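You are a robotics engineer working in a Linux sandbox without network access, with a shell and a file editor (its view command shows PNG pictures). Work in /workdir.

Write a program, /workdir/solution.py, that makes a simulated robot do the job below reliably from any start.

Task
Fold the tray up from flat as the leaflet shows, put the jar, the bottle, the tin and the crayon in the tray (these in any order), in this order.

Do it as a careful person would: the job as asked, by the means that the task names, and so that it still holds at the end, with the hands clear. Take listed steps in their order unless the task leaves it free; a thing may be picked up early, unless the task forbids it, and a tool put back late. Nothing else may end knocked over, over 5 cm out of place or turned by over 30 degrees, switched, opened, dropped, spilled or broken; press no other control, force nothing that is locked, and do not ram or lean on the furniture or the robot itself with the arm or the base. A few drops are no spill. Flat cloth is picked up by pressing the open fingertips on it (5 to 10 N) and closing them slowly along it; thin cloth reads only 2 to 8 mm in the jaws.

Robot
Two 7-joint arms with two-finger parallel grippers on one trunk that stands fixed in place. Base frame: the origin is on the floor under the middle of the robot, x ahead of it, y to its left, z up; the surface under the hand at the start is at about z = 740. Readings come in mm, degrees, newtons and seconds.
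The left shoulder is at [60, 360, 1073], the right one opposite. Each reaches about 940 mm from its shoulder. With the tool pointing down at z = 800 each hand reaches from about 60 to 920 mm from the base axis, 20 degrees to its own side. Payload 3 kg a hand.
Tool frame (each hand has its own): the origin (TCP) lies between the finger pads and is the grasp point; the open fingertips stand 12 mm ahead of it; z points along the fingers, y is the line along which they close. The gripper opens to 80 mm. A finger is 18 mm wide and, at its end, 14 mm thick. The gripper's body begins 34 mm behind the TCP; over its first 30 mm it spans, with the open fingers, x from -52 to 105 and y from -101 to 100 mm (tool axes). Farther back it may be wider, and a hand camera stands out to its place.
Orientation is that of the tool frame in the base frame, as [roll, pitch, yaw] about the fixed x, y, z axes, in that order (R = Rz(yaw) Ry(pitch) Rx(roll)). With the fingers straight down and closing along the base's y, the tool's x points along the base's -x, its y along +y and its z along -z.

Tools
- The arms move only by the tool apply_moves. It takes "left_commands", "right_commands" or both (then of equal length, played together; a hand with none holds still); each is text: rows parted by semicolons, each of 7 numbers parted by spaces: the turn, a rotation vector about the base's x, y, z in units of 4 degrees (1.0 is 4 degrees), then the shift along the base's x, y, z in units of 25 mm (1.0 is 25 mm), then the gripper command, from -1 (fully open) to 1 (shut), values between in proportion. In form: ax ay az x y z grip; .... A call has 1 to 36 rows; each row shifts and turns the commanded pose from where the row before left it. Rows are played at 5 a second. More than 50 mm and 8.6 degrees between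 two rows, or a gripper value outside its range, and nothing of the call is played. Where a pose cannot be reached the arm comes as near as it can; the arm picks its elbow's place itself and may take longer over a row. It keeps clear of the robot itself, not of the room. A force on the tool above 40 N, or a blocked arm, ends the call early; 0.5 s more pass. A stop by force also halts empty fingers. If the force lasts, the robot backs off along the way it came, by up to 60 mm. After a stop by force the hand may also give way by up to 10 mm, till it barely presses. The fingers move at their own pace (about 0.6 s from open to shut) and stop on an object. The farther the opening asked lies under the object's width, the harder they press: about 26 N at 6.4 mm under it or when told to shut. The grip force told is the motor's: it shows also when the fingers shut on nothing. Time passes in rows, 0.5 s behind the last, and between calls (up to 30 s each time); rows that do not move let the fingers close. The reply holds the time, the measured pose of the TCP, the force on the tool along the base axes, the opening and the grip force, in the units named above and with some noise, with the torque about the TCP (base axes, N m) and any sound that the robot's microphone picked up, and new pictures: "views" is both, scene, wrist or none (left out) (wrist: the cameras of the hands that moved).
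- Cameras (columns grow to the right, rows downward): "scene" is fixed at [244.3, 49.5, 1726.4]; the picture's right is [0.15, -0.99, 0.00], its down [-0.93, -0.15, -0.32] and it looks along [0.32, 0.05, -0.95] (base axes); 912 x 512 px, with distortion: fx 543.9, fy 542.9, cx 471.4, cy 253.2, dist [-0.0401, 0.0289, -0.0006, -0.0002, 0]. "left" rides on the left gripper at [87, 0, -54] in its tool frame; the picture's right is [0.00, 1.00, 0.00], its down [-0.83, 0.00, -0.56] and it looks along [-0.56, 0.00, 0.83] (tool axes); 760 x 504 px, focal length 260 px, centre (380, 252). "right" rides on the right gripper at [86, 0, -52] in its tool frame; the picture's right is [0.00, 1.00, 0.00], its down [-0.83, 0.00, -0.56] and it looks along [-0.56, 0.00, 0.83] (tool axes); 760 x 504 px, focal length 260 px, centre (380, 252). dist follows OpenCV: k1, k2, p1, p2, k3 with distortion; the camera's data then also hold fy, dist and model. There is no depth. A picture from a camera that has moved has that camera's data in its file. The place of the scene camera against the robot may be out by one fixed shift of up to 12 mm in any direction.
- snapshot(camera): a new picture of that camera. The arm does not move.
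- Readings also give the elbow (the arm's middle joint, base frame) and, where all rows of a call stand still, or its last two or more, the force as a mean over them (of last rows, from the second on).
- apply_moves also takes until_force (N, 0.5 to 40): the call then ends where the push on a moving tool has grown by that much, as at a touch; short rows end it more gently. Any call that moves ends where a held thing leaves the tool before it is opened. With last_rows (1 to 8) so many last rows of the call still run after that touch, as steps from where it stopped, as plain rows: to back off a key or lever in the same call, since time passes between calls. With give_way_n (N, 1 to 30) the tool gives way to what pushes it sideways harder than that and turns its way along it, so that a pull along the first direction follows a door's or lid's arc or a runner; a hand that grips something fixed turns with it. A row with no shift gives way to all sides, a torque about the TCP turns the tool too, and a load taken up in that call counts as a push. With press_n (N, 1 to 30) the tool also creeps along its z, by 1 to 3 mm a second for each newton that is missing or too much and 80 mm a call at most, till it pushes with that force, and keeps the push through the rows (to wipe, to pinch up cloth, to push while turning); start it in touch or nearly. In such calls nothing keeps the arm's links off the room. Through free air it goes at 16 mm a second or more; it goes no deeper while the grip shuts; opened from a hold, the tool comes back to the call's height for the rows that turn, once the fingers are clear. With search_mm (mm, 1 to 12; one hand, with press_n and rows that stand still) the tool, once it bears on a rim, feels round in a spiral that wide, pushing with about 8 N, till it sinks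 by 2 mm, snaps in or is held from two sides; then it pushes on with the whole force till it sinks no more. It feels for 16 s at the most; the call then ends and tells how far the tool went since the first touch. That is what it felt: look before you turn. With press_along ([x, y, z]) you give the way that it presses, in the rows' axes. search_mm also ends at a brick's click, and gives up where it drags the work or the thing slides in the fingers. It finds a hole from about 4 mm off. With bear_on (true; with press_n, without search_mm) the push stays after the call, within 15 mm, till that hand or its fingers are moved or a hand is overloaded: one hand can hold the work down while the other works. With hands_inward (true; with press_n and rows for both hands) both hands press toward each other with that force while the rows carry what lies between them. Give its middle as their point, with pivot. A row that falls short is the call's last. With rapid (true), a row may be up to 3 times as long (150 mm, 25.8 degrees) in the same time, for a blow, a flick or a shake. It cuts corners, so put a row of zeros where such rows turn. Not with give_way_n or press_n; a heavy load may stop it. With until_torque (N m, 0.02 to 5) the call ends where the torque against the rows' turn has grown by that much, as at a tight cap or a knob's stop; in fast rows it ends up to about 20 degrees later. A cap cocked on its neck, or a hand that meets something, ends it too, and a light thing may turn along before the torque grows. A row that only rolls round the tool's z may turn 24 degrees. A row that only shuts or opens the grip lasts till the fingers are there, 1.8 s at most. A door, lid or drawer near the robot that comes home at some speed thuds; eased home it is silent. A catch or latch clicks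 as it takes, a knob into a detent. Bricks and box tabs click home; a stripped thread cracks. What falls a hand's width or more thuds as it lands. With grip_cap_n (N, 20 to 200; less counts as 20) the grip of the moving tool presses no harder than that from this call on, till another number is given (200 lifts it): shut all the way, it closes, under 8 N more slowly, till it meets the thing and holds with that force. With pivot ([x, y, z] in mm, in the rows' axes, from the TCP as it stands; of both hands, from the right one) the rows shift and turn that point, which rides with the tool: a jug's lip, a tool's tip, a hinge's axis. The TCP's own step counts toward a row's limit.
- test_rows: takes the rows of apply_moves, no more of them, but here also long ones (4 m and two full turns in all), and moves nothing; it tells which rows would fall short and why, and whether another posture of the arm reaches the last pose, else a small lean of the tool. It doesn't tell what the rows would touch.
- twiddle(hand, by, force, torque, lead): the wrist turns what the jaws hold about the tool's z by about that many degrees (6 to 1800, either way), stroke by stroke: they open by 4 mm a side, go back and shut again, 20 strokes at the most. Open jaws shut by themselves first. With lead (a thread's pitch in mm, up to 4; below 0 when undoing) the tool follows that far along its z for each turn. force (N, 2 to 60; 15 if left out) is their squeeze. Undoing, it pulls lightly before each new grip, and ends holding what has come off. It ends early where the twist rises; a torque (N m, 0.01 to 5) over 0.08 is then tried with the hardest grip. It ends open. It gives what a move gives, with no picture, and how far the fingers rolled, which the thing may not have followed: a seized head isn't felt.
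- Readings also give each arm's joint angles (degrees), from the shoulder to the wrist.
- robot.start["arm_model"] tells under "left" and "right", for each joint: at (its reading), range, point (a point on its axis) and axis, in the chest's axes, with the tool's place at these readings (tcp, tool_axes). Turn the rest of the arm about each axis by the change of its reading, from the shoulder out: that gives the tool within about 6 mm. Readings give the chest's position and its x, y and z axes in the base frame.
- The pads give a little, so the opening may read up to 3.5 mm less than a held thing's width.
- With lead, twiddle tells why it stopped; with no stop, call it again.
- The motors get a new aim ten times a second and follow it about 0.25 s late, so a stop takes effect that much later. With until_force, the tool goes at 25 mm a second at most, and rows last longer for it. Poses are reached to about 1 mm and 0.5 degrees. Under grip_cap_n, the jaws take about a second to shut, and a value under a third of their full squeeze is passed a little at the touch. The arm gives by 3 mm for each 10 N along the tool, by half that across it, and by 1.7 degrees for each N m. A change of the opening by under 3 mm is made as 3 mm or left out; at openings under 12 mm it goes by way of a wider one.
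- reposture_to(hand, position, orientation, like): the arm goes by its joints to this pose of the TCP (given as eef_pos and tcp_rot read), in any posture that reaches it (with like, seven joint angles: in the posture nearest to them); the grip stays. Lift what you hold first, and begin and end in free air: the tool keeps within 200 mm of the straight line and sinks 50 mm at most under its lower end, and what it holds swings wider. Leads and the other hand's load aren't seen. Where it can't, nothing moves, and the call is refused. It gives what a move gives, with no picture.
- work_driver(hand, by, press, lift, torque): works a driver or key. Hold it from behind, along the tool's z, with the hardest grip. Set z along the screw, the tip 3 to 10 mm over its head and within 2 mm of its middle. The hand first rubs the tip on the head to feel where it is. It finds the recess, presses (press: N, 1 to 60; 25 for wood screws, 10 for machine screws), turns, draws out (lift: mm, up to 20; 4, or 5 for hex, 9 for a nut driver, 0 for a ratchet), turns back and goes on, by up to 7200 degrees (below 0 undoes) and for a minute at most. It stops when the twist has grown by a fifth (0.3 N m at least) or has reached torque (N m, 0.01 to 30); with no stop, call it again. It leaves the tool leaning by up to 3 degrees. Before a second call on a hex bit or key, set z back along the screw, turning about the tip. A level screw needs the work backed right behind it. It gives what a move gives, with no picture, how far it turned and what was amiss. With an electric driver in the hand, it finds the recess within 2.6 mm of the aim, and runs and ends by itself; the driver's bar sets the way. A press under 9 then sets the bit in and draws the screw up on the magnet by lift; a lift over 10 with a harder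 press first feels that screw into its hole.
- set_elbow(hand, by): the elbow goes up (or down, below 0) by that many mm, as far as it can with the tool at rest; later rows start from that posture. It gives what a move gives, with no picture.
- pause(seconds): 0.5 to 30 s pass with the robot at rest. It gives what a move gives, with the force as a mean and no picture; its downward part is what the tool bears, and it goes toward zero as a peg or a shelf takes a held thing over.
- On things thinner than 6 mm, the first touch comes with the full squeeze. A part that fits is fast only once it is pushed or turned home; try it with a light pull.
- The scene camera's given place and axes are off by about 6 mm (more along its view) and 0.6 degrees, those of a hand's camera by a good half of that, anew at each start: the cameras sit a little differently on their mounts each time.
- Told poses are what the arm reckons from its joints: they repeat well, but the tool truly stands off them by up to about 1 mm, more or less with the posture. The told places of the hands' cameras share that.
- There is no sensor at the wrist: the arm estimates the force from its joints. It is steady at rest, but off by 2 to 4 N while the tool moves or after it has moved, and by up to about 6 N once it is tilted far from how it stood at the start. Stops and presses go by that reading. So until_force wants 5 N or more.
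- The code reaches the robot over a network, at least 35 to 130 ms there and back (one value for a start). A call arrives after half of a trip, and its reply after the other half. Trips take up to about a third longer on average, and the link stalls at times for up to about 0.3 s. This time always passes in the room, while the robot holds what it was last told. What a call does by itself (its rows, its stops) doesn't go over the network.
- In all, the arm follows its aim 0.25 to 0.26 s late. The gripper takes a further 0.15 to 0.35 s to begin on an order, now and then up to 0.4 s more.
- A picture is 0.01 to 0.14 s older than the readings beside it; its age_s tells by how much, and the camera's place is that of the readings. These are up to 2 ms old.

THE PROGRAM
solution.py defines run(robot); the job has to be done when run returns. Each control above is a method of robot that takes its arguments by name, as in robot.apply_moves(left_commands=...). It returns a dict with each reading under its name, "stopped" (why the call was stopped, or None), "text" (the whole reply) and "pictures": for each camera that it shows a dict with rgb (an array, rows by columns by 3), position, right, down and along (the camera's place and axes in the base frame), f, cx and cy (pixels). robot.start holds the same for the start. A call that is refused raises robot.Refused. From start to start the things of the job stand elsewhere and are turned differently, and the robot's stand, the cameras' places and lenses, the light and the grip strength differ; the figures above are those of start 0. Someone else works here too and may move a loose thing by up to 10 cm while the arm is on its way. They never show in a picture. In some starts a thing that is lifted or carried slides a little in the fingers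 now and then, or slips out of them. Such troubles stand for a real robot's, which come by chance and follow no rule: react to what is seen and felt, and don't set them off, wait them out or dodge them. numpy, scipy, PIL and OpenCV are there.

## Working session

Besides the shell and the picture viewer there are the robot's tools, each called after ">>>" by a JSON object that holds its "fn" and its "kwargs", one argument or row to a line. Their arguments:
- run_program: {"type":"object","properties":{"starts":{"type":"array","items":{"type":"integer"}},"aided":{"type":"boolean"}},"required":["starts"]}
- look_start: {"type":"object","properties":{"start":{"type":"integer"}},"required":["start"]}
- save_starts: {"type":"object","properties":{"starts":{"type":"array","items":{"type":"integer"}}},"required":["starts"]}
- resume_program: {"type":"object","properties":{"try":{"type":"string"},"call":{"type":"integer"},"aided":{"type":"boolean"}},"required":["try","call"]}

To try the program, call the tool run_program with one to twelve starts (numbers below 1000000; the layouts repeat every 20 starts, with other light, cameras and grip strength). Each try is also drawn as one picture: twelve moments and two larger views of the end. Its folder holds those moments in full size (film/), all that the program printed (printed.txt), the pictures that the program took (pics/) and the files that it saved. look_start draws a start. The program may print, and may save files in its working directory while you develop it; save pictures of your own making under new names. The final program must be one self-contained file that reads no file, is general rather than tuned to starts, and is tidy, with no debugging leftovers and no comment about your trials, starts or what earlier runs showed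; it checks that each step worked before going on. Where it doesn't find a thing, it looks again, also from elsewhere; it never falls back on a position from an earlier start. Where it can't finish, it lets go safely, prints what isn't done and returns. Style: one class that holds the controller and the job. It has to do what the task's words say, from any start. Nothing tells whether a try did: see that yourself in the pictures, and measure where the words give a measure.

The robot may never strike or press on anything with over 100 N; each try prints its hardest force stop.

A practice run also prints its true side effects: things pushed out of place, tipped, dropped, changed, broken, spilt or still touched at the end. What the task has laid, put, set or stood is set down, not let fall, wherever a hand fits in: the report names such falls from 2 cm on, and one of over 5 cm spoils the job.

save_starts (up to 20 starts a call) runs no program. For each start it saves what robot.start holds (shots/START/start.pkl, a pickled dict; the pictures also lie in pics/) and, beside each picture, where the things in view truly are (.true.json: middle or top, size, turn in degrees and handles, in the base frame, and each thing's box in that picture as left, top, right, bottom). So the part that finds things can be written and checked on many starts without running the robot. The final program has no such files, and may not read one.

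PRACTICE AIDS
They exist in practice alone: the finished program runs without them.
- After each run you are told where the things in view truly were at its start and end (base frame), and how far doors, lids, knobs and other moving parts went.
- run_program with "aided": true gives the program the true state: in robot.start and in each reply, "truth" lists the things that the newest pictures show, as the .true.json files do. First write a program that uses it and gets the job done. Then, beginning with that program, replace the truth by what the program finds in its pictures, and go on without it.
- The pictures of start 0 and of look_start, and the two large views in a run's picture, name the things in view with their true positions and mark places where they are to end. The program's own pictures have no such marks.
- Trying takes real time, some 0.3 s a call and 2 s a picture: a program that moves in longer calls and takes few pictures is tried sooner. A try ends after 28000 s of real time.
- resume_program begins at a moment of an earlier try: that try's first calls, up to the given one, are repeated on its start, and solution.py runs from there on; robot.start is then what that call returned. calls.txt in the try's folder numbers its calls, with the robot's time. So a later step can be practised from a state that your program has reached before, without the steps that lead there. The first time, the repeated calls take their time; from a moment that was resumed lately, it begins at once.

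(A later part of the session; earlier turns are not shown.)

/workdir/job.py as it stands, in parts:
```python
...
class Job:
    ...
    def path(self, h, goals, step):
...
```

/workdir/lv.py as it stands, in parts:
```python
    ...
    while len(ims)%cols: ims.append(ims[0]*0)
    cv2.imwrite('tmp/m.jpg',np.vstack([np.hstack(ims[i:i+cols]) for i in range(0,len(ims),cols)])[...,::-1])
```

>>> {"fn": "run_program", "kwargs": {
  "starts": [40,41,42,43,45,46,47,50]
}}

```text
start 40: the program ran to its end; ended at 1552 s after 1061 calls; force stops 0; side effects: touch up jar on the floor; touch up jar was dropped, not set down; picture: runs/055_start40/film.png
truly, at the start (base frame, mm): tray middle [610.0, 150.0, 759.0], turned -90.0 degrees; jar middle [660.0, 481.0, 784.0], turned -46.0 degrees; tray inside top [614.0, 150.0, 761.0], turned -90.0 degrees; bottle middle [771.0, -107.0, 784.0], turned 103.0 degrees; tin middle [570.0, 428.0, 770.0], turned -179.0 degrees; crayon middle [523.0, -148.0, 767.0], turned 35.0 degrees; tray right back ear middle [704.0, 15.0, 759.0], turned to 0.0 degrees (shut 90.0, open 0.0); tray right inner wall middle [610.0, -52.0, 759.0], turned to 0.0 degrees (shut 90.0, open 0.0); tray right wall top middle [610.0, -20.0, 759.0], turned to 0.0 degrees (shut 90.0, open 0.0); tray right outer wall middle [610.0, 12.0, 759.0], turned to 0.0 degrees (shut 90.0, open 0.0); tray right front ear middle [516.0, 15.0, 759.0], turned to 0.0 degrees (shut 90.0, open 0.0); tray back wall middle [706.0, 150.0, 759.0], turned to 0.0 degrees (shut 90.0, open 0.0); touch-up tray board middle [635.0, 150.0, 749.0], turned -90.0 degrees; tray left front ear middle [516.0, 285.0, 759.0], turned to 0.0 degrees (shut 90.0, open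 0.0); leaflet middle [927.0, 143.0, 873.0], turned -92.0 degrees; tray front wall middle [514.0, 150.0, 759.0], turned to 0.0 degrees (shut 90.0, open 0.0)
truly, at the end (base frame, mm): tray middle [539.0, 151.0, 759.0], turned 90.0 degrees; tray inside top [535.0, 150.0, 761.0], turned 90.0 degrees; bottle middle [572.0, 109.0, 787.0], turned 88.0 degrees; tin middle [511.0, 185.0, 773.0], turned 166.0 degrees; crayon middle [520.0, 98.0, 770.0], turned 91.0 degrees; tray right wall top middle [538.0, 256.0, 818.0], turned to 88.7 degrees (shut 90.0, open 0.0); tray left wall top middle [539.0, 45.0, 817.0], turned to 90.6 degrees (shut 90.0, open 0.0); tray right outer wall middle [538.0, 259.0, 789.0], turned to 89.5 degrees (shut 90.0, open 0.0); tray left outer wall middle [539.0, 42.0, 789.0], turned to 89.5 degrees (shut 90.0, open 0.0); tray right inner wall middle [538.0, 252.0, 789.0], turned to 90.6 degrees (shut 90.0, open 0.0); tray left inner wall middle [539.0, 49.0, 789.0], turned to 88.7 degrees (shut 90.0, open 0.0); tray right front ear middle [575.0, 256.0, 788.0], turned to 89.6 degrees (shut 90.0, open 0.0); tray back wall middle [472.0, 150.0, 789.0], turned to 90.1 degrees (shut 90.0, open 0.0); tray front wall middle [606.0, 151.0, 789.0], turned to 89.5 degrees (shut 90.0, open 0.0)
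truly, parts that move: tray right back ear turns from 90 (shut) to 0 (open) degrees: 0 at the start, -22.3 to 147.9 on the way, 89.6 at the end; tray right inner wall turns from 90 (shut) to 0 (open) degrees: 0 at the start, 0 to 110.3 on the way, 90.6 at the end; tray right wall top turns from 90 (shut) to 0 (open) degrees: 0 at the start, 0 to 90.2 on the way, 88.7 at the end; tray right outer wall turns from 90 (shut) to 0 (open) degrees: 0 at the start, 0 to 90 on the way, 89.5 at the end; tray right front ear turns from 90 (shut) to 0 (open) degrees: 0 at the start, -22.1 to 141.9 on the way, 89.6 at the end; tray back wall turns from 90 (shut) to 0 (open) degrees: 0 at the start, 0 to 144.3 on the way, 90.1 at the end; tray left front ear turns from 90 (shut) to 0 (open) degrees: 0 at the start, -22.1 to 147.6 on the way, 89.6 at the end; tray front wall turns from 90 (shut) to 0 (open) degrees: 0 at the start, 0 to 144.2 on the way, 89.5 at the end
While keeping the tin out of the way: the tin is not in the fingers
While putting the jar in the tray: the jar was not found
While putting the jar in the tray: the jar was not found
While putting the jar in the tray: the jar was not found
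While putting the jar in the tray: the jar was not found
While putting the jar in the tray: the jar was not found
While putting the jar in the tray: the jar was not found
Stopped, as putting the jar in the tray did not succeed. Not done: putting the jar in the tray.

start 41: the program ran to its end; ended at 874 s after 476 calls; force stops 0; side effects: none; picture: runs/055_start41/film.png
truly, at the start (base frame, mm): tray middle [597.0, -42.0, 759.0], turned -92.0 degrees; jar middle [700.0, 232.0, 784.0], turned 14.0 degrees; tray inside top [601.0, -42.0, 761.0], turned -92.0 degrees; bottle middle [682.0, -344.0, 784.0], turned -58.0 degrees; tin middle [466.0, 194.0, 770.0], turned 72.0 degrees; crayon middle [496.0, -379.0, 767.0], turned 121.0 degrees; tray left inner wall middle [602.0, 160.0, 759.0], turned to 0.0 degrees (shut 90.0, open 0.0); tray left wall top middle [601.0, 128.0, 759.0], turned to 0.0 degrees (shut 90.0, open 0.0); tray left outer wall middle [600.0, 96.0, 759.0], turned to 0.0 degrees (shut 90.0, open 0.0); tray left front ear middle [506.0, 95.0, 759.0], turned to 0.0 degrees (shut 90.0, open 0.0); tray left back ear middle [694.0, 90.0, 759.0], turned to 0.0 degrees (shut 90.0, open 0.0); tray right inner wall middle [591.0, -243.0, 759.0], turned to 0.0 degrees (shut 90.0, open 0.0); tray right wall top middle [592.0, -212.0, 759.0], turned to 0.0 degrees (shut 90.0, open 0.0); tray right front ear middle [499.0, -174.0, 759.0], turned to 0.0 degrees (shut 90.0, open 0.0); tray right outer wall middle [593.0, -179.0, 759.0], turned to 0.0 degrees (shut 90.0, open 0.0); tray front wall middle [501.0, -39.0, 759.0], turned to 0.0 degrees (shut 90.0, open 0.0)
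truly, at the end (base frame, mm): tray middle [527.0, -41.0, 759.0], turned 88.0 degrees; jar middle [562.0, -3.0, 787.0], turned 27.0 degrees; tray inside top [523.0, -41.0, 761.0], turned 88.0 degrees; bottle middle [556.0, -86.0, 787.0], turned -60.0 degrees; tin middle [503.0, -5.0, 773.0], turned 99.0 degrees; crayon middle [506.0, -96.0, 770.0], turned -92.0 degrees; tray left wall top middle [523.0, -146.0, 817.0], turned to 90.4 degrees (shut 90.0, open 0.0); tray right wall top middle [530.0, 64.0, 818.0], turned to 89.5 degrees (shut 90.0, open 0.0); tray left outer wall middle [523.0, -150.0, 789.0], turned to 89.5 degrees (shut 90.0, open 0.0); tray right outer wall middle [531.0, 67.0, 789.0], turned to 89.5 degrees (shut 90.0, open 0.0); tray left inner wall middle [524.0, -143.0, 789.0], turned to 88.9 degrees (shut 90.0, open 0.0); tray right inner wall middle [530.0, 60.0, 789.0], turned to 89.8 degrees (shut 90.0, open 0.0); tray back wall middle [461.0, -39.0, 789.0], turned to 90.6 degrees (shut 90.0, open 0.0); tray front wall middle [594.0, -43.0, 789.0], turned to 89.5 degrees (shut 90.0, open 0.0)
truly, parts that move: tray left inner wall turns from 90 (shut) to 0 (open) degrees: 0 at the start, 0 to 108 on the way, 88.9 at the end; tray left wall top turns from 90 (shut) to 0 (open) degrees: 0 at the start, 0 to 99.6 on the way, 90.4 at the end; tray left outer wall turns from 90 (shut) to 0 (open) degrees: 0 at the start, 0 to 90.4 on the way, 89.5 at the end; tray left front ear turns from 90 (shut) to 0 (open) degrees: 0 at the start, -23.4 to 149.1 on the way, 89.6 at the end; tray left back ear turns from 90 (shut) to 0 (open) degrees: 0 at the start, -23.8 to 145.6 on the way, 89.6 at the end; tray right inner wall turns from 90 (shut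) to 0 (open) degrees: 0 at the start, -0.1 to 113.2 on the way, 89.8 at the end; tray right wall top turns from 90 (shut) to 0 (open) degrees: 0 at the start, -0.1 to 93.3 on the way, 89.5 at the end; tray right front ear turns from 90 (shut) to 0 (open) degrees: 0 at the start, -23.4 to 150.5 on the way, 89.6 at the end
The tray is folded and holds all four things.

start 42: the program ran to its end; ended at 1630 s after 1068 calls; force stops 0; side effects: touch up jar on the floor; touch up jar was dropped, not set down; picture: runs/055_start42/film.png
truly, at the start (base frame, mm): tray middle [595.0, 75.0, 759.0], turned -90.0 degrees; jar middle [742.0, 308.0, 784.0], turned 155.0 degrees; tray inside top [599.0, 75.0, 761.0], turned -90.0 degrees; bottle middle [751.0, -200.0, 784.0], turned -33.0 degrees; tin middle [550.0, 406.0, 770.0], turned -21.0 degrees; crayon middle [535.0, -281.0, 765.0], turned 82.0 degrees; tray right inner wall middle [595.0, -127.0, 759.0], turned to -0.0 degrees (shut 90.0, open 0.0); tray right wall top middle [595.0, -95.0, 759.0], turned to -0.0 degrees (shut 90.0, open 0.0); tray right outer wall middle [595.0, -62.0, 759.0], turned to 0.0 degrees (shut 90.0, open 0.0); tray left inner wall middle [596.0, 277.0, 759.0], turned to -0.0 degrees (shut 90.0, open 0.0); tray right front ear middle [501.0, -59.0, 759.0], turned to 0.0 degrees (shut 90.0, open 0.0); tray left wall top middle [596.0, 245.0, 759.0], turned to -0.0 degrees (shut 90.0, open 0.0); tray right back ear middle [689.0, -60.0, 759.0], turned to 0.0 degrees (shut 90.0, open 0.0); tray left outer wall middle [596.0, 213.0, 759.0], turned to 0.0 degrees (shut 90.0, open 0.0); tray left front ear middle [501.0, 210.0, 759.0], turned to 0.0 degrees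 (shut 90.0, open 0.0); tray left back ear middle [690.0, 209.0, 759.0], turned to 0.0 degrees (shut 90.0, open 0.0)
truly, at the end (base frame, mm): tray middle [526.0, 103.0, 759.0], turned 88.0 degrees; tray inside top [522.0, 103.0, 761.0], turned 88.0 degrees; bottle middle [560.0, 61.0, 787.0], turned -50.0 degrees; tin middle [499.0, 140.0, 773.0], turned -24.0 degrees; crayon middle [505.0, 56.0, 770.0], turned 89.0 degrees; tray right wall top middle [529.0, 208.0, 818.0], turned to 89.1 degrees (shut 90.0, open 0.0); tray right outer wall middle [529.0, 211.0, 789.0], turned to 89.5 degrees (shut 90.0, open 0.0); tray right inner wall middle [529.0, 204.0, 789.0], turned to 90.2 degrees (shut 90.0, open 0.0); tray right front ear middle [566.0, 207.0, 788.0], turned to 89.6 degrees (shut 90.0, open 0.0); tray left wall top middle [523.0, -2.0, 818.0], turned to 89.8 degrees (shut 90.0, open 0.0); tray left outer wall middle [523.0, -6.0, 789.0], turned to 89.5 degrees (shut 90.0, open 0.0); tray left inner wall middle [523.0, 2.0, 789.0], turned to 89.5 degrees (shut 90.0, open 0.0); tray back wall middle [460.0, 105.0, 789.0], turned to 90.6 degrees (shut 90.0, open 0.0); tray front wall middle [593.0, 101.0, 789.0], turned to 89.5 degrees (shut 90.0, open 0.0)
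truly, parts that move: tray right inner wall turns from 90 (shut) to 0 (open) degrees: -0 at the start, -0 to 112.7 on the way, 90.2 at the end; tray right wall top turns from 90 (shut) to 0 (open) degrees: -0 at the start, -0 to 89.4 on the way, 89.1 at the end; tray right outer wall turns from 90 (shut) to 0 (open) degrees: 0 at the start, 0 to 90.1 on the way, 89.5 at the end; tray left inner wall turns from 90 (shut) to 0 (open) degrees: -0 at the start, -0 to 109.6 on the way, 89.5 at the end; tray right front ear turns from 90 (shut) to 0 (open) degrees: 0 at the start, -23.3 to 148.4 on the way, 89.6 at the end; tray left wall top turns from 90 (shut) to 0 (open) degrees: -0 at the start, -0 to 99.6 on the way, 89.8 at the end; tray right back ear turns from 90 (shut) to 0 (open) degrees: 0 at the start, -23.9 to 146.9 on the way, 89.6 at the end; tray left outer wall turns from 90 (shut) to 0 (open) degrees: 0 at the start, 0 to 90.3 on the way, 89.5 at the end
While putting the jar in the tray: the jar was not found
While putting the jar in the tray: the jar was not found
While putting the jar in the tray: the jar was not found
While putting the jar in the tray: the jar was not found
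While putting the jar in the tray: the jar was not found
While putting the jar in the tray: the jar was not found
Stopped, as putting the jar in the tray did not succeed. Not done: putting the jar in the tray.

start 43: the program ran to its end; ended at 886 s after 508 calls; force stops 0; side effects: none; picture: runs/055_start43/film.png
truly, at the start (base frame, mm): tray middle [706.0, 117.0, 759.0], turned -90.0 degrees; jar middle [825.0, 462.0, 784.0], turned 122.0 degrees; tray inside top [710.0, 117.0, 761.0], turned -90.0 degrees; bottle middle [755.0, -160.0, 784.0], turned -127.0 degrees; tin middle [622.0, 386.0, 770.0], turned 76.0 degrees; crayon middle [659.0, -210.0, 767.0], turned 159.0 degrees; tray right inner wall middle [705.0, -85.0, 759.0], turned to -0.0 degrees (shut 90.0, open 0.0); tray right front ear middle [611.0, -17.0, 759.0], turned to 0.0 degrees (shut 90.0, open 0.0); tray right wall top middle [706.0, -53.0, 759.0], turned to -0.0 degrees (shut 90.0, open 0.0); tray right outer wall middle [706.0, -20.0, 759.0], turned to 0.0 degrees (shut 90.0, open 0.0); tray left front ear middle [612.0, 252.0, 759.0], turned to 0.0 degrees (shut 90.0, open 0.0); tray right back ear middle [800.0, -18.0, 759.0], turned to 0.0 degrees (shut 90.0, open 0.0); tray left inner wall middle [706.0, 319.0, 759.0], turned to -0.0 degrees (shut 90.0, open 0.0); tray left wall top middle [706.0, 287.0, 759.0], turned to -0.0 degrees (shut 90.0, open 0.0); tray left outer wall middle [706.0, 255.0, 759.0], turned to 0.0 degrees (shut 90.0, open 0.0); tray front wall middle [610.0, 117.0, 759.0], turned to -0.0 degrees (shut 90.0, open 0.0)
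truly, at the end (base frame, mm): tray middle [638.0, 119.0, 759.0], turned 90.0 degrees; jar middle [668.0, 158.0, 787.0], turned 106.0 degrees; tray inside top [634.0, 119.0, 761.0], turned 90.0 degrees; bottle middle [669.0, 75.0, 787.0], turned -143.0 degrees; tin middle [609.0, 153.0, 773.0], turned 75.0 degrees; crayon middle [619.0, 63.0, 770.0], turned -91.0 degrees; tray right wall top middle [638.0, 224.0, 818.0], turned to 87.3 degrees (shut 90.0, open 0.0); tray left wall top middle [637.0, 14.0, 818.0], turned to 89.5 degrees (shut 90.0, open 0.0); tray right outer wall middle [638.0, 227.0, 789.0], turned to 89.5 degrees (shut 90.0, open 0.0); tray left outer wall middle [637.0, 10.0, 789.0], turned to 89.5 degrees (shut 90.0, open 0.0); tray right inner wall middle [638.0, 220.0, 789.0], turned to 92.0 degrees (shut 90.0, open 0.0); tray left inner wall middle [637.0, 18.0, 789.0], turned to 89.8 degrees (shut 90.0, open 0.0); tray back wall middle [571.0, 119.0, 789.0], turned to 90.2 degrees (shut 90.0, open 0.0); tray front wall middle [704.0, 119.0, 789.0], turned to 89.5 degrees (shut 90.0, open 0.0)
truly, parts that move: tray right inner wall turns from 90 (shut) to 0 (open) degrees: -0 at the start, -0 to 118.9 on the way, 92 at the end; tray right front ear turns from 90 (shut) to 0 (open) degrees: 0 at the start, -22.5 to 150.1 on the way, 89.6 at the end; tray right wall top turns from 90 (shut) to 0 (open) degrees: -0 at the start, -0 to 88.8 on the way, 87.3 at the end; tray right outer wall turns from 90 (shut) to 0 (open) degrees: 0 at the start, 0 to 90.4 on the way, 89.5 at the end; tray left front ear turns from 90 (shut) to 0 (open) degrees: 0 at the start, -22.5 to 154.6 on the way, 89.6 at the end; tray right back ear turns from 90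 (shut) to 0 (open) degrees: 0 at the start, -24.3 to 148.5 on the way, 89.6 at the end; tray left inner wall turns from 90 (shut) to 0 (open) degrees: -0 at the start, -0 to 106.5 on the way, 89.8 at the end; tray left wall top turns from 90 (shut) to 0 (open) degrees: -0 at the start, -0 to 99.7 on the way, 89.5 at the end
The tray is folded and holds all four things.

start 45: the program ran to its end; ended at 1031 s after 614 calls; force stops 0; side effects: none; picture: runs/055_start45/film.png
truly, at the start (base frame, mm): tray middle [695.0, 131.0, 759.0], turned -92.0 degrees; jar middle [855.0, 384.0, 784.0], turned 117.0 degrees; tray inside top [699.0, 131.0, 761.0], turned -92.0 degrees; bottle middle [810.0, -141.0, 784.0], turned -49.0 degrees; tin middle [575.0, 374.0, 770.0], turned -93.0 degrees; crayon middle [542.0, -140.0, 767.0], turned -59.0 degrees; tray right inner wall middle [687.0, -71.0, 759.0], turned to 0.0 degrees (shut 90.0, open 0.0); tray right wall top middle [688.0, -39.0, 759.0], turned to 0.0 degrees (shut 90.0, open 0.0); tray right front ear middle [595.0, 0.0, 759.0], turned to 0.0 degrees (shut 90.0, open 0.0); tray right outer wall middle [689.0, -7.0, 759.0], turned to 0.0 degrees (shut 90.0, open 0.0); tray right back ear middle [784.0, -8.0, 759.0], turned to 0.0 degrees (shut 90.0, open 0.0); tray left front ear middle [606.0, 269.0, 759.0], turned to 0.0 degrees (shut 90.0, open 0.0); tray left inner wall middle [703.0, 332.0, 759.0], turned to 0.0 degrees (shut 90.0, open 0.0); tray front wall middle [599.0, 135.0, 759.0], turned to 0.0 degrees (shut 90.0, open 0.0); tray left wall top middle [702.0, 300.0, 759.0], turned to 0.0 degrees (shut 90.0, open 0.0); tray left outer wall middle [700.0, 268.0, 759.0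], turned to 0.0 degrees (shut 90.0, open 0.0)
truly, at the end (base frame, mm): tray middle [625.0, 129.0, 759.0], turned 88.0 degrees; jar middle [653.0, 171.0, 783.0], turned 95.0 degrees; tray inside top [621.0, 130.0, 761.0], turned 88.0 degrees; bottle middle [653.0, 85.0, 787.0], turned -83.0 degrees; tin middle [600.0, 167.0, 773.0], turned -115.0 degrees; crayon middle [603.0, 79.0, 770.0], turned -92.0 degrees; tray left wall top middle [621.0, 24.0, 818.0], turned to 89.9 degrees (shut 90.0, open 0.0); tray right wall top middle [630.0, 235.0, 818.0], turned to 89.1 degrees (shut 90.0, open 0.0); tray left outer wall middle [621.0, 21.0, 789.0], turned to 89.5 degrees (shut 90.0, open 0.0); tray right outer wall middle [630.0, 238.0, 789.0], turned to 89.5 degrees (shut 90.0, open 0.0); tray left inner wall middle [621.0, 28.0, 789.0], turned to 89.4 degrees (shut 90.0, open 0.0); tray right inner wall middle [630.0, 231.0, 789.0], turned to 90.2 degrees (shut 90.0, open 0.0); tray right front ear middle [667.0, 233.0, 787.0], turned to 89.6 degrees (shut 90.0, open 0.0); tray back wall middle [559.0, 132.0, 789.0], turned to 90.1 degrees (shut 90.0, open 0.0); tray front wall middle [692.0, 127.0, 789.0], turned to 89.7 degrees (shut 90.0, open 0.0)
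truly, parts that move: tray right inner wall turns from 90 (shut) to 0 (open) degrees: 0 at the start, 0 to 109.8 on the way, 90.2 at the end; tray right wall top turns from 90 (shut) to 0 (open) degrees: 0 at the start, 0 to 89.8 on the way, 89.1 at the end; tray right front ear turns from 90 (shut) to 0 (open) degrees: 0 at the start, -20.4 to 148.8 on the way, 89.6 at the end; tray right outer wall turns from 90 (shut) to 0 (open) degrees: 0 at the start, 0 to 90.3 on the way, 89.5 at the end; tray right back ear turns from 90 (shut) to 0 (open) degrees: 0 at the start, -21.4 to 147.9 on the way, 89.6 at the end; tray left front ear turns from 90 (shut) to 0 (open) degrees: 0 at the start, -21 to 146.2 on the way, 89.6 at the end; tray left inner wall turns from 90 (shut) to 0 (open) degrees: 0 at the start, 0 to 109.1 on the way, 89.4 at the end; tray front wall turns from 90 (shut) to 0 (open) degrees: 0 at the start, 0 to 143.8 on the way, 89.7 at the end
The tray is folded and holds all four things.

start 46: the program ran to its end; ended at 946 s after 559 calls; force stops 0; side effects: none; picture: runs/055_start46/film.png
truly, at the start (base frame, mm): tray middle [750.0, 57.0, 759.0], turned -91.0 degrees; jar middle [884.0, 339.0, 784.0], turned -35.0 degrees; tray inside top [754.0, 57.0, 761.0], turned -91.0 degrees; bottle middle [850.0, -227.0, 784.0], turned 98.0 degrees; tin middle [622.0, 310.0, 770.0], turned -96.0 degrees; crayon middle [695.0, -271.0, 767.0], turned -171.0 degrees; tray left front ear middle [658.0, 194.0, 759.0], turned to 0.0 degrees (shut 90.0, open 0.0); tray right inner wall middle [747.0, -144.0, 759.0], turned to 0.0 degrees (shut 90.0, open 0.0); tray left wall top middle [753.0, 227.0, 759.0], turned to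 0.0 degrees (shut 90.0, open 0.0); tray right front ear middle [654.0, -76.0, 759.0], turned to 0.0 degrees (shut 90.0, open 0.0); tray left outer wall middle [753.0, 195.0, 759.0], turned to 0.0 degrees (shut 90.0, open 0.0); tray left inner wall middle [754.0, 259.0, 759.0], turned to 0.0 degrees (shut 90.0, open 0.0); tray front wall middle [655.0, 59.0, 759.0], turned to 0.0 degrees (shut 90.0, open 0.0); tray right wall top middle [747.0, -112.0, 759.0], turned to 0.0 degrees (shut 90.0, open 0.0); tray right outer wall middle [748.0, -80.0, 759.0], turned to 0.0 degrees (shut 90.0, open 0.0); tray left back ear middle [847.0, 190.0, 759.0], turned to 0.0 degrees (shut 90.0, open 0.0)
truly, at the end (base frame, mm): tray middle [681.0, 61.0, 759.0], turned 89.0 degrees; jar middle [713.0, 101.0, 787.0], turned -37.0 degrees; tray inside top [677.0, 62.0, 761.0], turned 89.0 degrees; bottle middle [712.0, 19.0, 787.0], turned 65.0 degrees; tin middle [654.0, 97.0, 773.0], turned -99.0 degrees; crayon middle [660.0, 7.0, 770.0], turned -91.0 degrees; tray right wall top middle [682.0, 167.0, 818.0], turned to 86.4 degrees (shut 90.0, open 0.0); tray left wall top middle [679.0, -44.0, 818.0], turned to 89.9 degrees (shut 90.0, open 0.0); tray right outer wall middle [682.0, 170.0, 789.0], turned to 89.5 degrees (shut 90.0, open 0.0); tray left outer wall middle [679.0, -47.0, 789.0], turned to 89.5 degrees (shut 90.0, open 0.0); tray right inner wall middle [682.0, 163.0, 789.0], turned to 92.9 degrees (shut 90.0, open 0.0); tray left inner wall middle [679.0, -40.0, 789.0], turned to 89.4 degrees (shut 90.0, open 0.0); tray back wall middle [614.0, 62.0, 789.0], turned to 90.2 degrees (shut 90.0, open 0.0); tray front wall middle [747.0, 61.0, 789.0], turned to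 89.5 degrees (shut 90.0, open 0.0)
truly, parts that move: tray left front ear turns from 90 (shut) to 0 (open) degrees: 0 at the start, -19.1 to 147.3 on the way, 89.6 at the end; tray right inner wall turns from 90 (shut) to 0 (open) degrees: 0 at the start, 0 to 114.2 on the way, 92.9 at the end; tray left wall top turns from 90 (shut) to 0 (open) degrees: 0 at the start, 0 to 99.9 on the way, 89.9 at the end; tray right front ear turns from 90 (shut) to 0 (open) degrees: 0 at the start, -19.1 to 148.9 on the way, 89.6 at the end; tray left outer wall turns from 90 (shut) to 0 (open) degrees: 0 at the start, -0.1 to 90.4 on the way, 89.5 at the end; tray left inner wall turns from 90 (shut) to 0 (open) degrees: 0 at the start, 0 to 107.3 on the way, 89.4 at the end; tray front wall turns from 90 (shut) to 0 (open) degrees: 0 at the start, 0 to 143.1 on the way, 89.5 at the end; tray right wall top turns from 90 (shut) to 0 (open) degrees: 0 at the start, 0 to 86.8 on the way, 86.4 at the end
While putting the crayon in the tray: stopped in row 3 (right hand): the held thing left the tool; the commanded pose is now the measured one
The tray is folded and holds all four things.

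start 47: the program ran to its end; ended at 920 s after 511 calls; force stops 0; side effects: none; picture: runs/055_start47/film.png
truly, at the start (base frame, mm): tray middle [694.0, 93.0, 759.0], turned -92.0 degrees; jar middle [789.0, 493.0, 761.0], turned 177.0 degrees; tray inside top [698.0, 93.0, 761.0], turned -92.0 degrees; bottle middle [795.0, -237.0, 784.0], turned -102.0 degrees; tin middle [637.0, 419.0, 770.0], turned 26.0 degrees; crayon middle [570.0, -268.0, 749.0], turned 173.0 degrees; tray right inner wall middle [687.0, -108.0, 759.0], turned to -0.0 degrees (shut 90.0, open 0.0); tray right wall top middle [688.0, -76.0, 759.0], turned to -0.0 degrees (shut 90.0, open 0.0); tray right front ear middle [595.0, -38.0, 759.0], turned to 0.0 degrees (shut 90.0, open 0.0); tray right outer wall middle [689.0, -44.0, 759.0], turned to 0.0 degrees (shut 90.0, open 0.0); tray left front ear middle [604.0, 231.0, 759.0], turned to 0.0 degrees (shut 90.0, open 0.0); tray right back ear middle [784.0, -44.0, 759.0], turned to 0.0 degrees (shut 90.0, open 0.0); tray left inner wall middle [701.0, 295.0, 759.0], turned to -0.0 degrees (shut 90.0, open 0.0); tray left wall top middle [699.0, 263.0, 759.0], turned to -0.0 degrees (shut 90.0, open 0.0); tray left outer wall middle [698.0, 231.0, 759.0], turned to 0.0 degrees (shut 90.0, open 0.0); tray front wall middle [598.0, 97.0, 759.0], turned to -0.0 degrees (shut 90.0, open 0.0)
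truly, at the end (base frame, mm): tray middle [624.0, 97.0, 759.0], turned 88.0 degrees; jar middle [656.0, 135.0, 783.0], turned -94.0 degrees; tray inside top [620.0, 97.0, 761.0], turned 88.0 degrees; bottle middle [656.0, 54.0, 787.0], turned -119.0 degrees; tin middle [598.0, 132.0, 773.0], turned 22.0 degrees; crayon middle [600.0, 42.0, 770.0], turned -93.0 degrees; tray right wall top middle [628.0, 202.0, 818.0], turned to 80.9 degrees (shut 90.0, open 0.0); tray left wall top middle [620.0, -8.0, 818.0], turned to 89.7 degrees (shut 90.0, open 0.0); tray right outer wall middle [628.0, 205.0, 789.0], turned to 89.6 degrees (shut 90.0, open 0.0); tray left outer wall middle [620.0, -12.0, 789.0], turned to 89.5 degrees (shut 90.0, open 0.0); tray right inner wall middle [628.0, 198.0, 790.0], turned to 98.3 degrees (shut 90.0, open 0.0); tray left inner wall middle [620.0, -4.0, 789.0], turned to 89.6 degrees (shut 90.0, open 0.0); tray right front ear middle [665.0, 201.0, 787.0], turned to 89.6 degrees (shut 90.0, open 0.0); tray back wall middle [558.0, 99.0, 789.0], turned to 90.5 degrees (shut 90.0, open 0.0); tray front wall middle [691.0, 94.0, 789.0], turned to 89.7 degrees (shut 90.0, open 0.0)
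truly, parts that move: tray right inner wall turns from 90 (shut) to 0 (open) degrees: -0 at the start, -0 to 116.1 on the way, 98.3 at the end; tray right wall top turns from 90 (shut) to 0 (open) degrees: -0 at the start, -0 to 81.5 on the way, 80.9 at the end; tray right front ear turns from 90 (shut) to 0 (open) degrees: 0 at the start, -21.3 to 146.6 on the way, 89.6 at the end; tray right outer wall turns from 90 (shut) to 0 (open) degrees: 0 at the start, 0 to 90.3 on the way, 89.6 at the end; tray left front ear turns from 90 (shut) to 0 (open) degrees: 0 at the start, -21.3 to 145.9 on the way, 89.6 at the end; tray right back ear turns from 90 (shut) to 0 (open) degrees: 0 at the start, -20.6 to 148 on the way, 89.6 at the end; tray left inner wall turns from 90 (shut) to 0 (open) degrees: -0 at the start, -0 to 107.6 on the way, 89.6 at the end; tray left wall top turns from 90 (shut) to 0 (open) degrees: -0 at the start, -0 to 99.8 on the way, 89.7 at the end
The tray is folded and holds all four things.

start 50: the program ran to its end; ended at 1447 s after 941 calls; force stops 0; side effects: touch up jar on the floor; touch up jar was dropped, not set down; picture: runs/055_start50/film.png
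truly, at the start (base frame, mm): tray middle [703.0, -35.0, 759.0], turned -89.0 degrees; jar middle [839.0, 300.0, 784.0], turned -38.0 degrees; tray inside top [707.0, -35.0, 761.0], turned -89.0 degrees; bottle middle [719.0, -311.0, 784.0], turned -4.0 degrees; tin middle [597.0, 189.0, 770.0], turned -118.0 degrees; crayon middle [649.0, -363.0, 767.0], turned 64.0 degrees; tray left front ear middle [607.0, 99.0, 759.0], turned to 0.0 degrees (shut 90.0, open 0.0); tray right front ear middle [611.0, -171.0, 759.0], turned to 0.0 degrees (shut 90.0, open 0.0); tray left inner wall middle [700.0, 167.0, 759.0], turned to 0.0 degrees (shut 90.0, open 0.0); tray left wall top middle [701.0, 135.0, 759.0], turned to 0.0 degrees (shut 90.0, open 0.0); tray left outer wall middle [701.0, 103.0, 759.0], turned to 0.0 degrees (shut 90.0, open 0.0); tray right inner wall middle [707.0, -236.0, 759.0], turned to 0.0 degrees (shut 90.0, open 0.0); tray right wall top middle [706.0, -204.0, 759.0], turned to 0.0 degrees (shut 90.0, open 0.0); tray right outer wall middle [706.0, -172.0, 759.0], turned to 0.0 degrees (shut 90.0, open 0.0); tray front wall middle [608.0, -36.0, 759.0], turned to 0.0 degrees (shut 90.0, open 0.0); tray left back ear middle [796.0, 102.0, 759.0], turned to 0.0 degrees (shut 90.0, open 0.0)
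truly, at the end (base frame, mm): tray middle [633.0, -37.0, 759.0], turned 91.0 degrees; tray inside top [629.0, -37.0, 761.0], turned 91.0 degrees; bottle middle [665.0, -79.0, 787.0], turned -3.0 degrees; tin middle [608.0, -1.0, 773.0], turned -86.0 degrees; crayon middle [615.0, -90.0, 770.0], turned 91.0 degrees; tray left wall top middle [635.0, -142.0, 818.0], turned to 90.3 degrees (shut 90.0, open 0.0); tray right wall top middle [631.0, 68.0, 818.0], turned to 88.2 degrees (shut 90.0, open 0.0); tray left outer wall middle [635.0, -146.0, 789.0], turned to 89.5 degrees (shut 90.0, open 0.0); tray right outer wall middle [631.0, 72.0, 789.0], turned to 89.5 degrees (shut 90.0, open 0.0); tray left inner wall middle [635.0, -138.0, 789.0], turned to 89.0 degrees (shut 90.0, open 0.0); tray right inner wall middle [631.0, 64.0, 789.0], turned to 91.1 degrees (shut 90.0, open 0.0); tray right front ear middle [668.0, 69.0, 788.0], turned to 89.6 degrees (shut 90.0, open 0.0); tray back wall middle [567.0, -38.0, 789.0], turned to 90.4 degrees (shut 90.0, open 0.0); tray front wall middle [700.0, -36.0, 789.0], turned to 89.4 degrees (shut 90.0, open 0.0); outlet elbow middle [615.0, -325.0, 573.0], turned -90.0 degrees
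truly, parts that move: tray left front ear turns from 90 (shut) to 0 (open) degrees: 0 at the start, -22.2 to 149 on the way, 89.6 at the end; tray right front ear turns from 90 (shut) to 0 (open) degrees: 0 at the start, -22.2 to 149 on the way, 89.6 at the end; tray left inner wall turns from 90 (shut) to 0 (open) degrees: 0 at the start, 0 to 109.3 on the way, 89 at the end; tray left wall top turns from 90 (shut) to 0 (open) degrees: 0 at the start, 0 to 99.8 on the way, 90.3 at the end; tray left outer wall turns from 90 (shut) to 0 (open) degrees: 0 at the start, 0 to 90.4 on the way, 89.5 at the end; tray right inner wall turns from 90 (shut) to 0 (open) degrees: 0 at the start, 0 to 112.4 on the way, 91.1 at the end; tray right wall top turns from 90 (shut) to 0 (open) degrees: 0 at the start, 0 to 88.8 on the way, 88.2 at the end; tray right outer wall turns from 90 (shut) to 0 (open) degrees: 0 at the start, 0 to 90.1 on the way, 89.5 at the end
While putting the jar in the tray: the jar was not found
While putting the jar in the tray: the jar was not found
While putting the jar in the tray: the jar was not found
While putting the jar in the tray: the jar was not found
While putting the jar in the tray: the jar was not found
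Stopped, as putting the jar in the tray did not succeed. Not done: putting the jar in the tray.
```

View /workdir/runs/055_start40/film.png

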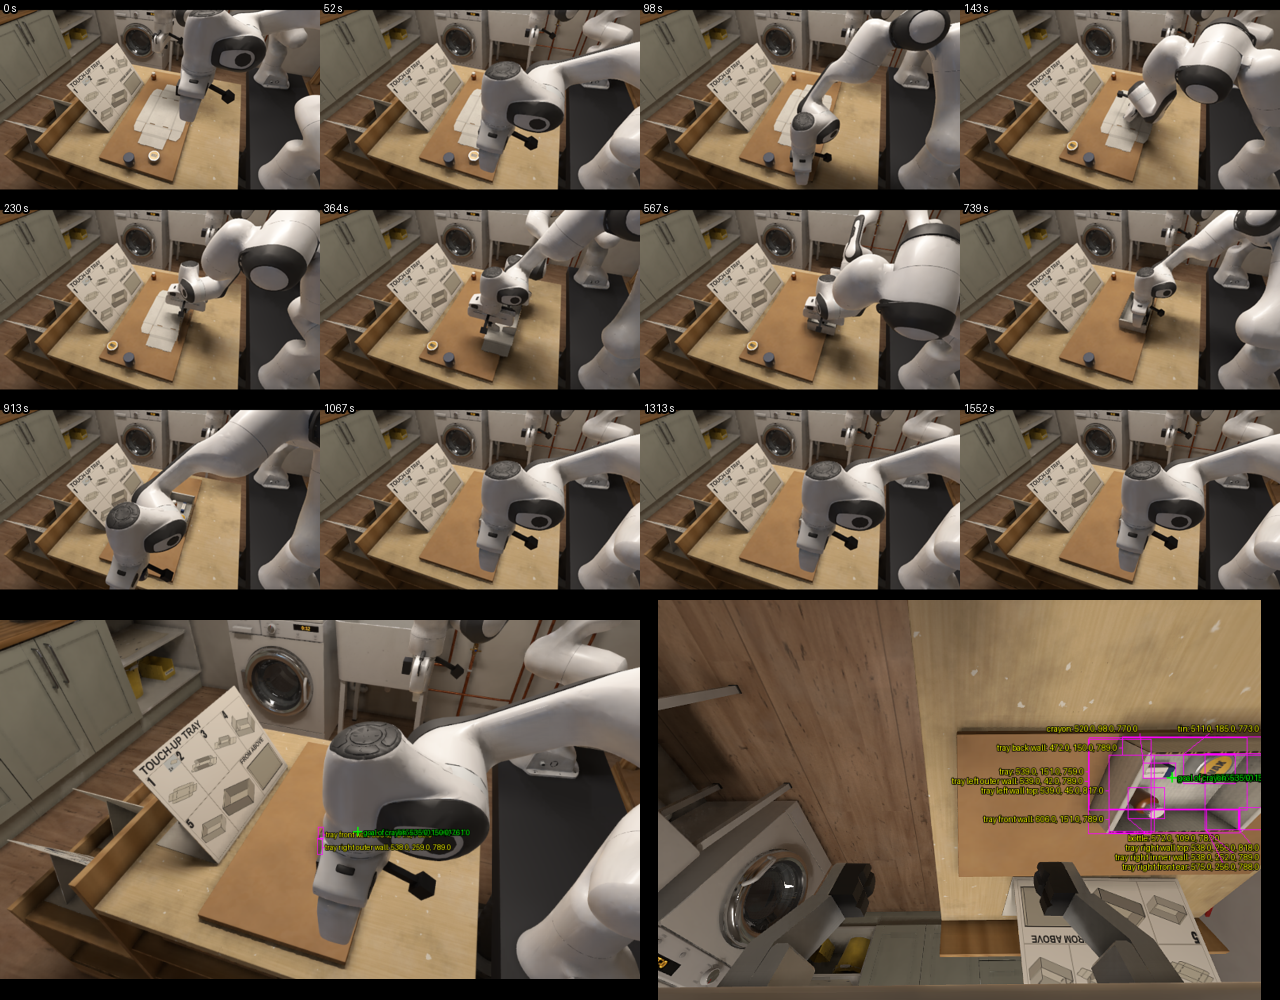

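```bash
cd /workdir; for s in 40 42 50 45; do echo $s; ls runs/055_start$s/pics/*.png | xargs -n1 basename | sed 's/.png//; s/_left/L/; s/_right/R/' | tr '\n' ' '; echo; done
```

```text
40
000L 000R 000_scene 004L 007R 013L 015R 019L 022L 028R 031R 038L 040R 045L 049L 052L 068L 071L 076L 079L 083L 1000L 1003L 1007R 1010R 1013R 101L 1022L 1028L 1031L 1034L 1038R 1041R 1044R 1051L 1054L 1057L 105L 1061R 1064R 1067R 1073L 1076L 1079L 1083R 1086R 1089R 1095L 1098L 1101L 1105R 1108R 110L 1111R 1121L 124L 130L 155L 160L 162R 167L 184L 190L 213L 219L 248L 254R 281R 286L 289R 293L 336L 341R 379R 384L 400L 405L 410R 413R 417R 435L 441L 446L 449L 452L 471L 476L 481R 484R 487R 503L 508L 513L 516L 519L 535L 540L 543L 548L 551L 555L 559R 562R 565R 571L 574L 577L 581R 584R 587R 594L 597L 600L 604R 607R 610R 615L 618L 626L 633L 636L 639L 643R 646R 649R 655L 658L 661L 665R 668R 671R 678L 681L 684L 688R 691R 694R 700L 703L 706L 710R 713R 716R 726L 732L 735L 738L 742R 745R 748R 754L 757L 760L 764R 767R 771R 777L 780L 783L 787R 790R 793R 799L 802L 805L 809R 812R 815R 825L 831L 834L 837L 841R 844R 847R 853L 856L 859L 863R 866R 869R 876L 879L 882L 886R 889R 892R 898L 901L 904L 908R 911R 914R 923L 930L 933L 936L 940R 943R 946R 952L 955L 958L 962R 965R 968R 974L 977L 980L 984R 987R 991R 997L 
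42
000L 000R 000_scene 004L 007R 013L 015R 019L 022L 028R 031R 038L 040R 045L 048L 052L 071L 074L 079L 093L 099L 1001L 1004L 1007L 1011R 1014R 1017R 1027L 1033L 1036L 1039L 1043R 1046R 1049R 1055L 1058L 1061L 1065R 1068R 1071R 1077L 1080L 1083L 1087R 1091R 1094R 1100L 1103L 1106L 1110R 1113R 1116R 1125L 125L 130L 133R 137L 155L 160L 183L 189L 218L 224R 251R 257L 259R 263L 299L 305R 341R 346L 362L 367L 372R 375R 378R 404L 409R 412R 415R 434L 439L 444L 447L 450L 469L 474L 479R 483R 486R 501L 506L 512L 515L 518L 533L 539L 542L 546L 549L 554L 557L 560L 564R 567R 570R 576L 579L 583L 587R 590R 593R 598L 601L 609L 615L 618L 622L 626R 629R 632R 637R 640R 645L 648L 651L 655R 658R 661R 668L 671L 674L 678R 681R 684R 690L 693L 696L 700R 703R 706R 716L 722L 725L 728L 732R 735R 738R 743R 746R 751L 754L 758L 762R 765R 768R 774L 777L 780L 784R 787R 790R 796L 799L 802L 806R 810R 813R 822L 828L 831L 834L 838R 841R 844R 849R 852R 858L 861L 864L 868R 871R 874R 880L 883L 886L 890R 893R 896R 902L 905L 908L 912R 916R 919R 928L 934L 937L 940L 944R 947R 950R 956L 959L 962L 967R 970R 973R 979L 982L 985L 989R 992R 995R 
50
000L 000R 000_scene 004L 006R 012L 014R 018L 021L 026R 030R 036L 038R 043L 046L 050L 069L 072L 077R 092R 098R 124R 129L 132R 136R 154R 159R 183R 189L 218L 224R 252R 257L 260R 264L 302L 307R 348R 354R 369R 375R 380R 383R 386R 405R 410R 415L 418L 421L 438R 443R 449R 452R 455R 472R 477R 482L 485L 488L 504R 509L 512L 515L 531R 536L 539L 543R 546R 551L 554L 557L 562R 565R 568R 574L 577L 580L 584R 587R 590R 600R 606L 609L 612L 616R 619R 622R 628L 631L 634L 638R 641R 645R 651L 654L 657L 661R 664R 667R 673L 676L 679L 683R 687R 690R 699R 705L 708L 711L 715R 718R 721R 727L 731L 734L 738R 741R 744R 750L 753L 756L 760R 763R 766R 772L 775L 779L 783R 786R 789R 798R 804L 807L 810L 814R 817R 820R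 827L 830L 833L 837R 840R 843R 849L 852L 855L 859R 862R 865R 871L 874L 877L 882R 885R 888R 897R 903L 906L 909L 913R 916R 919R 925L 928L 931L 936R 939R 942R 948L 951L 954L 958R 961R 964R 970L 973L 976L 980R 983R 986R 996R 
45
000L 000R 000_scene 004L 006R 012L 014R 018L 021L 026R 030R 037L 039R 044R 047R 051R 070R 074R 079L 082L 086L 104L 107L 112L 126L 132L 161L 166L 168R 173L 191L 197L 220L 226L 255L 260R 289R 294L 296R 300L 338L 343R 380R 385L 401L 406L 411R 414R 417R 436L 442L 447L 450L 453L 472L 477L 482R 485R 488R 504L 509R 512R 515R 531L 536L 541L 544L 547L 563L 568L 571L 574L 590L 595L 598L 603L 606L 609L 613R 616R 619R 625L 628L 631L 646L 651L 657L 662L 667L 
```

```bash
cd /workdir && cat > pm.py <<'E'
"""pm.py run n1,n2,.. [scale] [cols]: montage of a run's saved pictures -> tmp/m.jpg (BOX=x0,y0,x1,y1)"""
import sys,glob,cv2,os,numpy as np
ims=[]; sc=float(sys.argv[3]) if len(sys.argv)>3 else 0.5; cols=int(sys.argv[4]) if len(sys.argv)>4 else 4
for k in sys.argv[2].split(','):
    run,n=k.split(':') if ':' in k else (sys.argv[1],k)
    f=glob.glob(f'runs/{run}/pics/{int(n):03d}_*.png')[0]; a=cv2.imread(f)
    if 'BOX' in os.environ: b=list(map(int,os.environ['BOX'].split(','))); a=a[b[1]:b[3],b[0]:b[2]]
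    a=cv2.resize(a,None,fx=sc,fy=sc,interpolation=cv2.INTER_AREA if sc<1 else cv2.INTER_CUBIC)
    cv2.putText(a,run[-7:]+' '+os.path.basename(f)[:-4],(3,14),0,0.45,(0,0,255),1); ims.append(a)
while len(ims)%cols: ims.append(ims[0]*0)
cv2.imwrite('tmp/m.jpg',np.vstack([np.hstack(ims[i:i+cols]) for i in range(0,len(ims),cols)]))
E
python3 pm.py 055_start40 516,519,535,540,055_start42:515,055_start42:518,055_start42:533,055_start42:539,055_start50:512,055_start50:515,055_start50:531,055_start50:536,055_start45:544,055_start45:547,055_start45:563,055_start45:568 0.5 4; grep -n "" runs/055_start40/calls.txt | sed -n 470,505p | tr '\n' ';'
```

```text
470:470 823.9 s apply_moves;471:471 825.0 s apply_moves;472:472 826.2 s apply_moves;473:473 830.0 s apply_moves;474:474 833.8 s apply_moves;475:475 835.2 s apply_moves;476:476 836.9 s apply_moves;477:477 837.7 s apply_moves;478:478 838.5 s apply_moves;479:479 839.8 s apply_moves;480:480 843.5 s reposture_to;481:481 844.5 s apply_moves;482:482 844.5 s snapshot;483:483 847.5 s reposture_to;484:484 848.3 s apply_moves;485:485 851.2 s apply_moves;486:486 852.2 s apply_moves;487:487 852.2 s snapshot;488:488 853.6 s apply_moves;489:489 854.6 s apply_moves;490:490 854.6 s snapshot;491:491 857.0 s reposture_to;492:492 857.8 s apply_moves;493:493 859.2 s apply_moves;494:494 860.1 s apply_moves;495:495 860.2 s snapshot;496:496 862.6 s apply_moves;497:497 863.5 s apply_moves;498:498 863.6 s snapshot;499:499 865.1 s apply_moves;500:500 866.1 s apply_moves;501:501 866.2 s snapshot;502:502 867.7 s reposture_to;503:503 869.2 s apply_moves;504:504 870.3 s apply_moves;505:505 870.3 s snapshot;
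```

View /workdir/tmp/m.jpg

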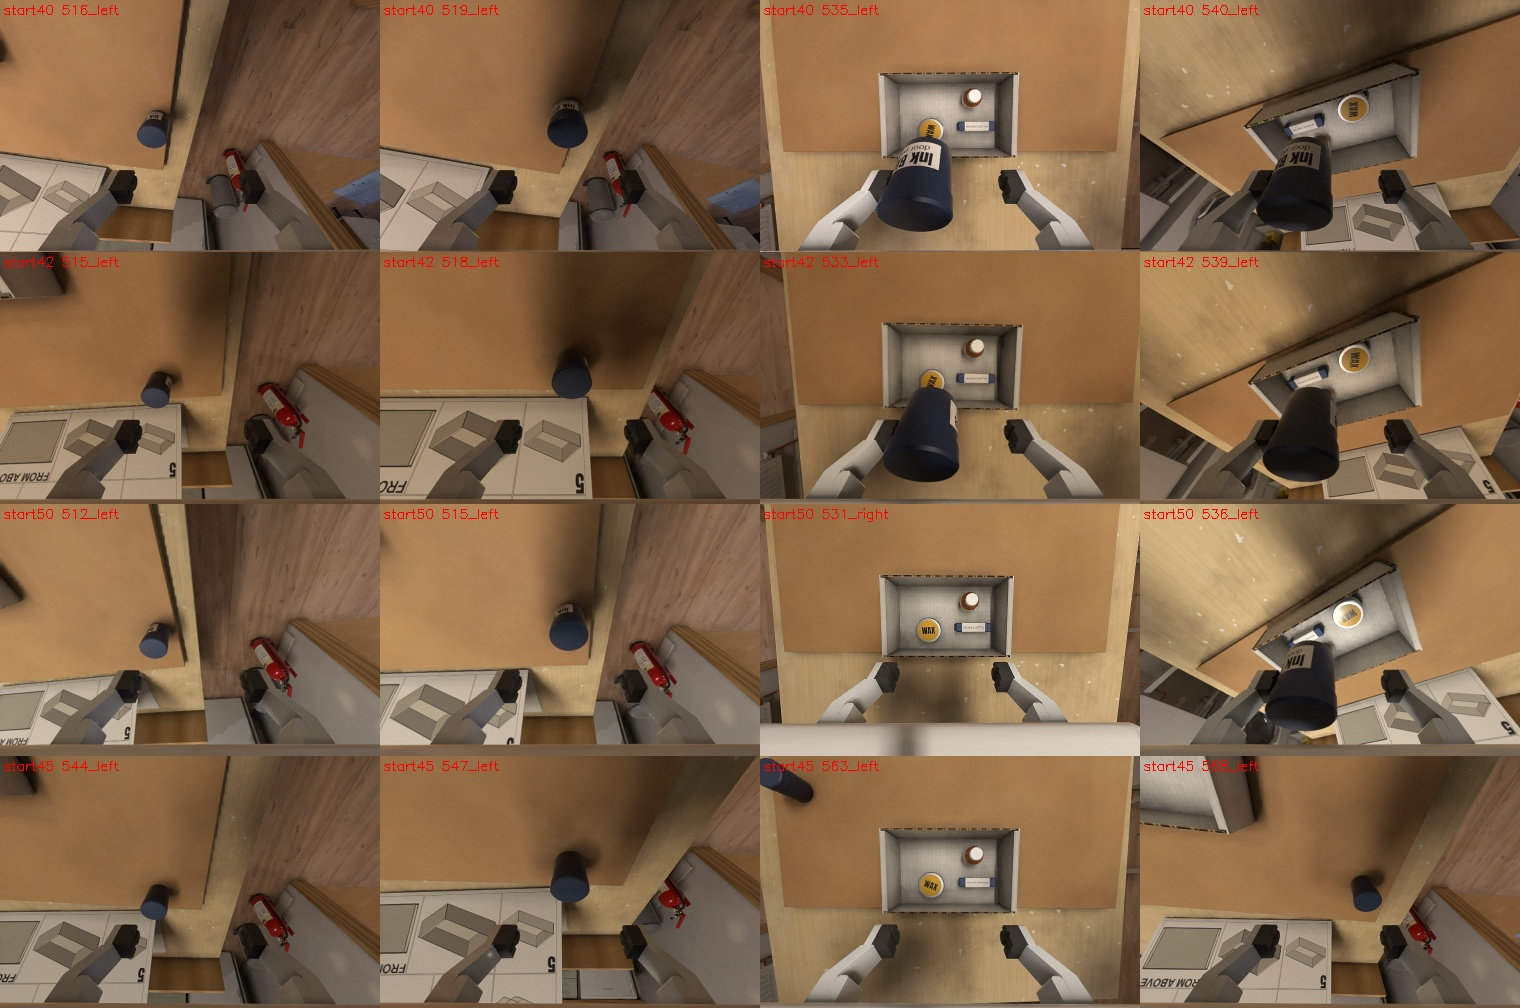

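```bash
cd /workdir && cat > cm.py <<'E'
"""cm.py run pic : call number of a picture, and the calls after it"""
import sys,glob,os
run=sys.argv[1]; P=sorted(int(os.path.basename(f).split('_')[0]) for f in glob.glob(f'runs/{run}/pics/*.png')); P=[p for p in P if p]
C=[l.split() for l in open(f'runs/{run}/calls.txt') if l[0].isdigit()]; S=[i for i,c in enumerate(C) if c[-1]=='snapshot']
i=S[P.index(int(sys.argv[2]))]; n=int(sys.argv[3]) if len(sys.argv)>3 else 18
print('; '.join(f'{c[0]} {c[1]} {c[-1][:4]}' for c in C[i:i+n]))
E
python3 cm.py 055_start40 519; python3 cm.py 055_start42 518;  python3 cm.py 055_start45 547; BOX=150,220,560,504 python3 pm.py 055_start40 535,055_start42:533,055_start50:536,055_start40:543 1.5 2
```

```text
467 817.0 snap; 468 818.5 appl; 469 822.2 appl; 470 823.9 appl; 471 825.0 appl; 472 826.2 appl; 473 830.0 appl; 474 833.8 appl; 475 835.2 appl; 476 836.9 appl; 477 837.7 appl; 478 838.5 appl; 479 839.8 appl; 480 843.5 repo; 481 844.5 appl; 482 844.5 snap; 483 847.5 repo; 484 848.3 appl
468 855.7 snap; 469 857.1 appl; 470 860.9 appl; 471 862.6 appl; 472 863.6 appl; 473 864.8 appl; 474 868.0 appl; 475 871.7 appl; 476 872.9 appl; 477 874.7 appl; 478 875.5 appl; 479 876.3 appl; 480 877.6 appl; 481 881.2 repo; 482 882.1 appl; 483 882.2 snap; 484 885.3 repo; 485 886.2 appl
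495 852.8 snap; 496 854.2 appl; 497 858.1 appl; 498 859.8 appl; 499 860.8 appl; 500 862.0 appl; 501 863.3 appl; 502 867.1 appl; 503 869.0 appl; 504 870.7 appl; 505 871.7 appl; 506 872.5 appl; 507 873.6 appl; 508 877.1 repo; 509 878.1 appl; 510 878.2 snap; 511 881.1 repo; 512 882.0 appl
```

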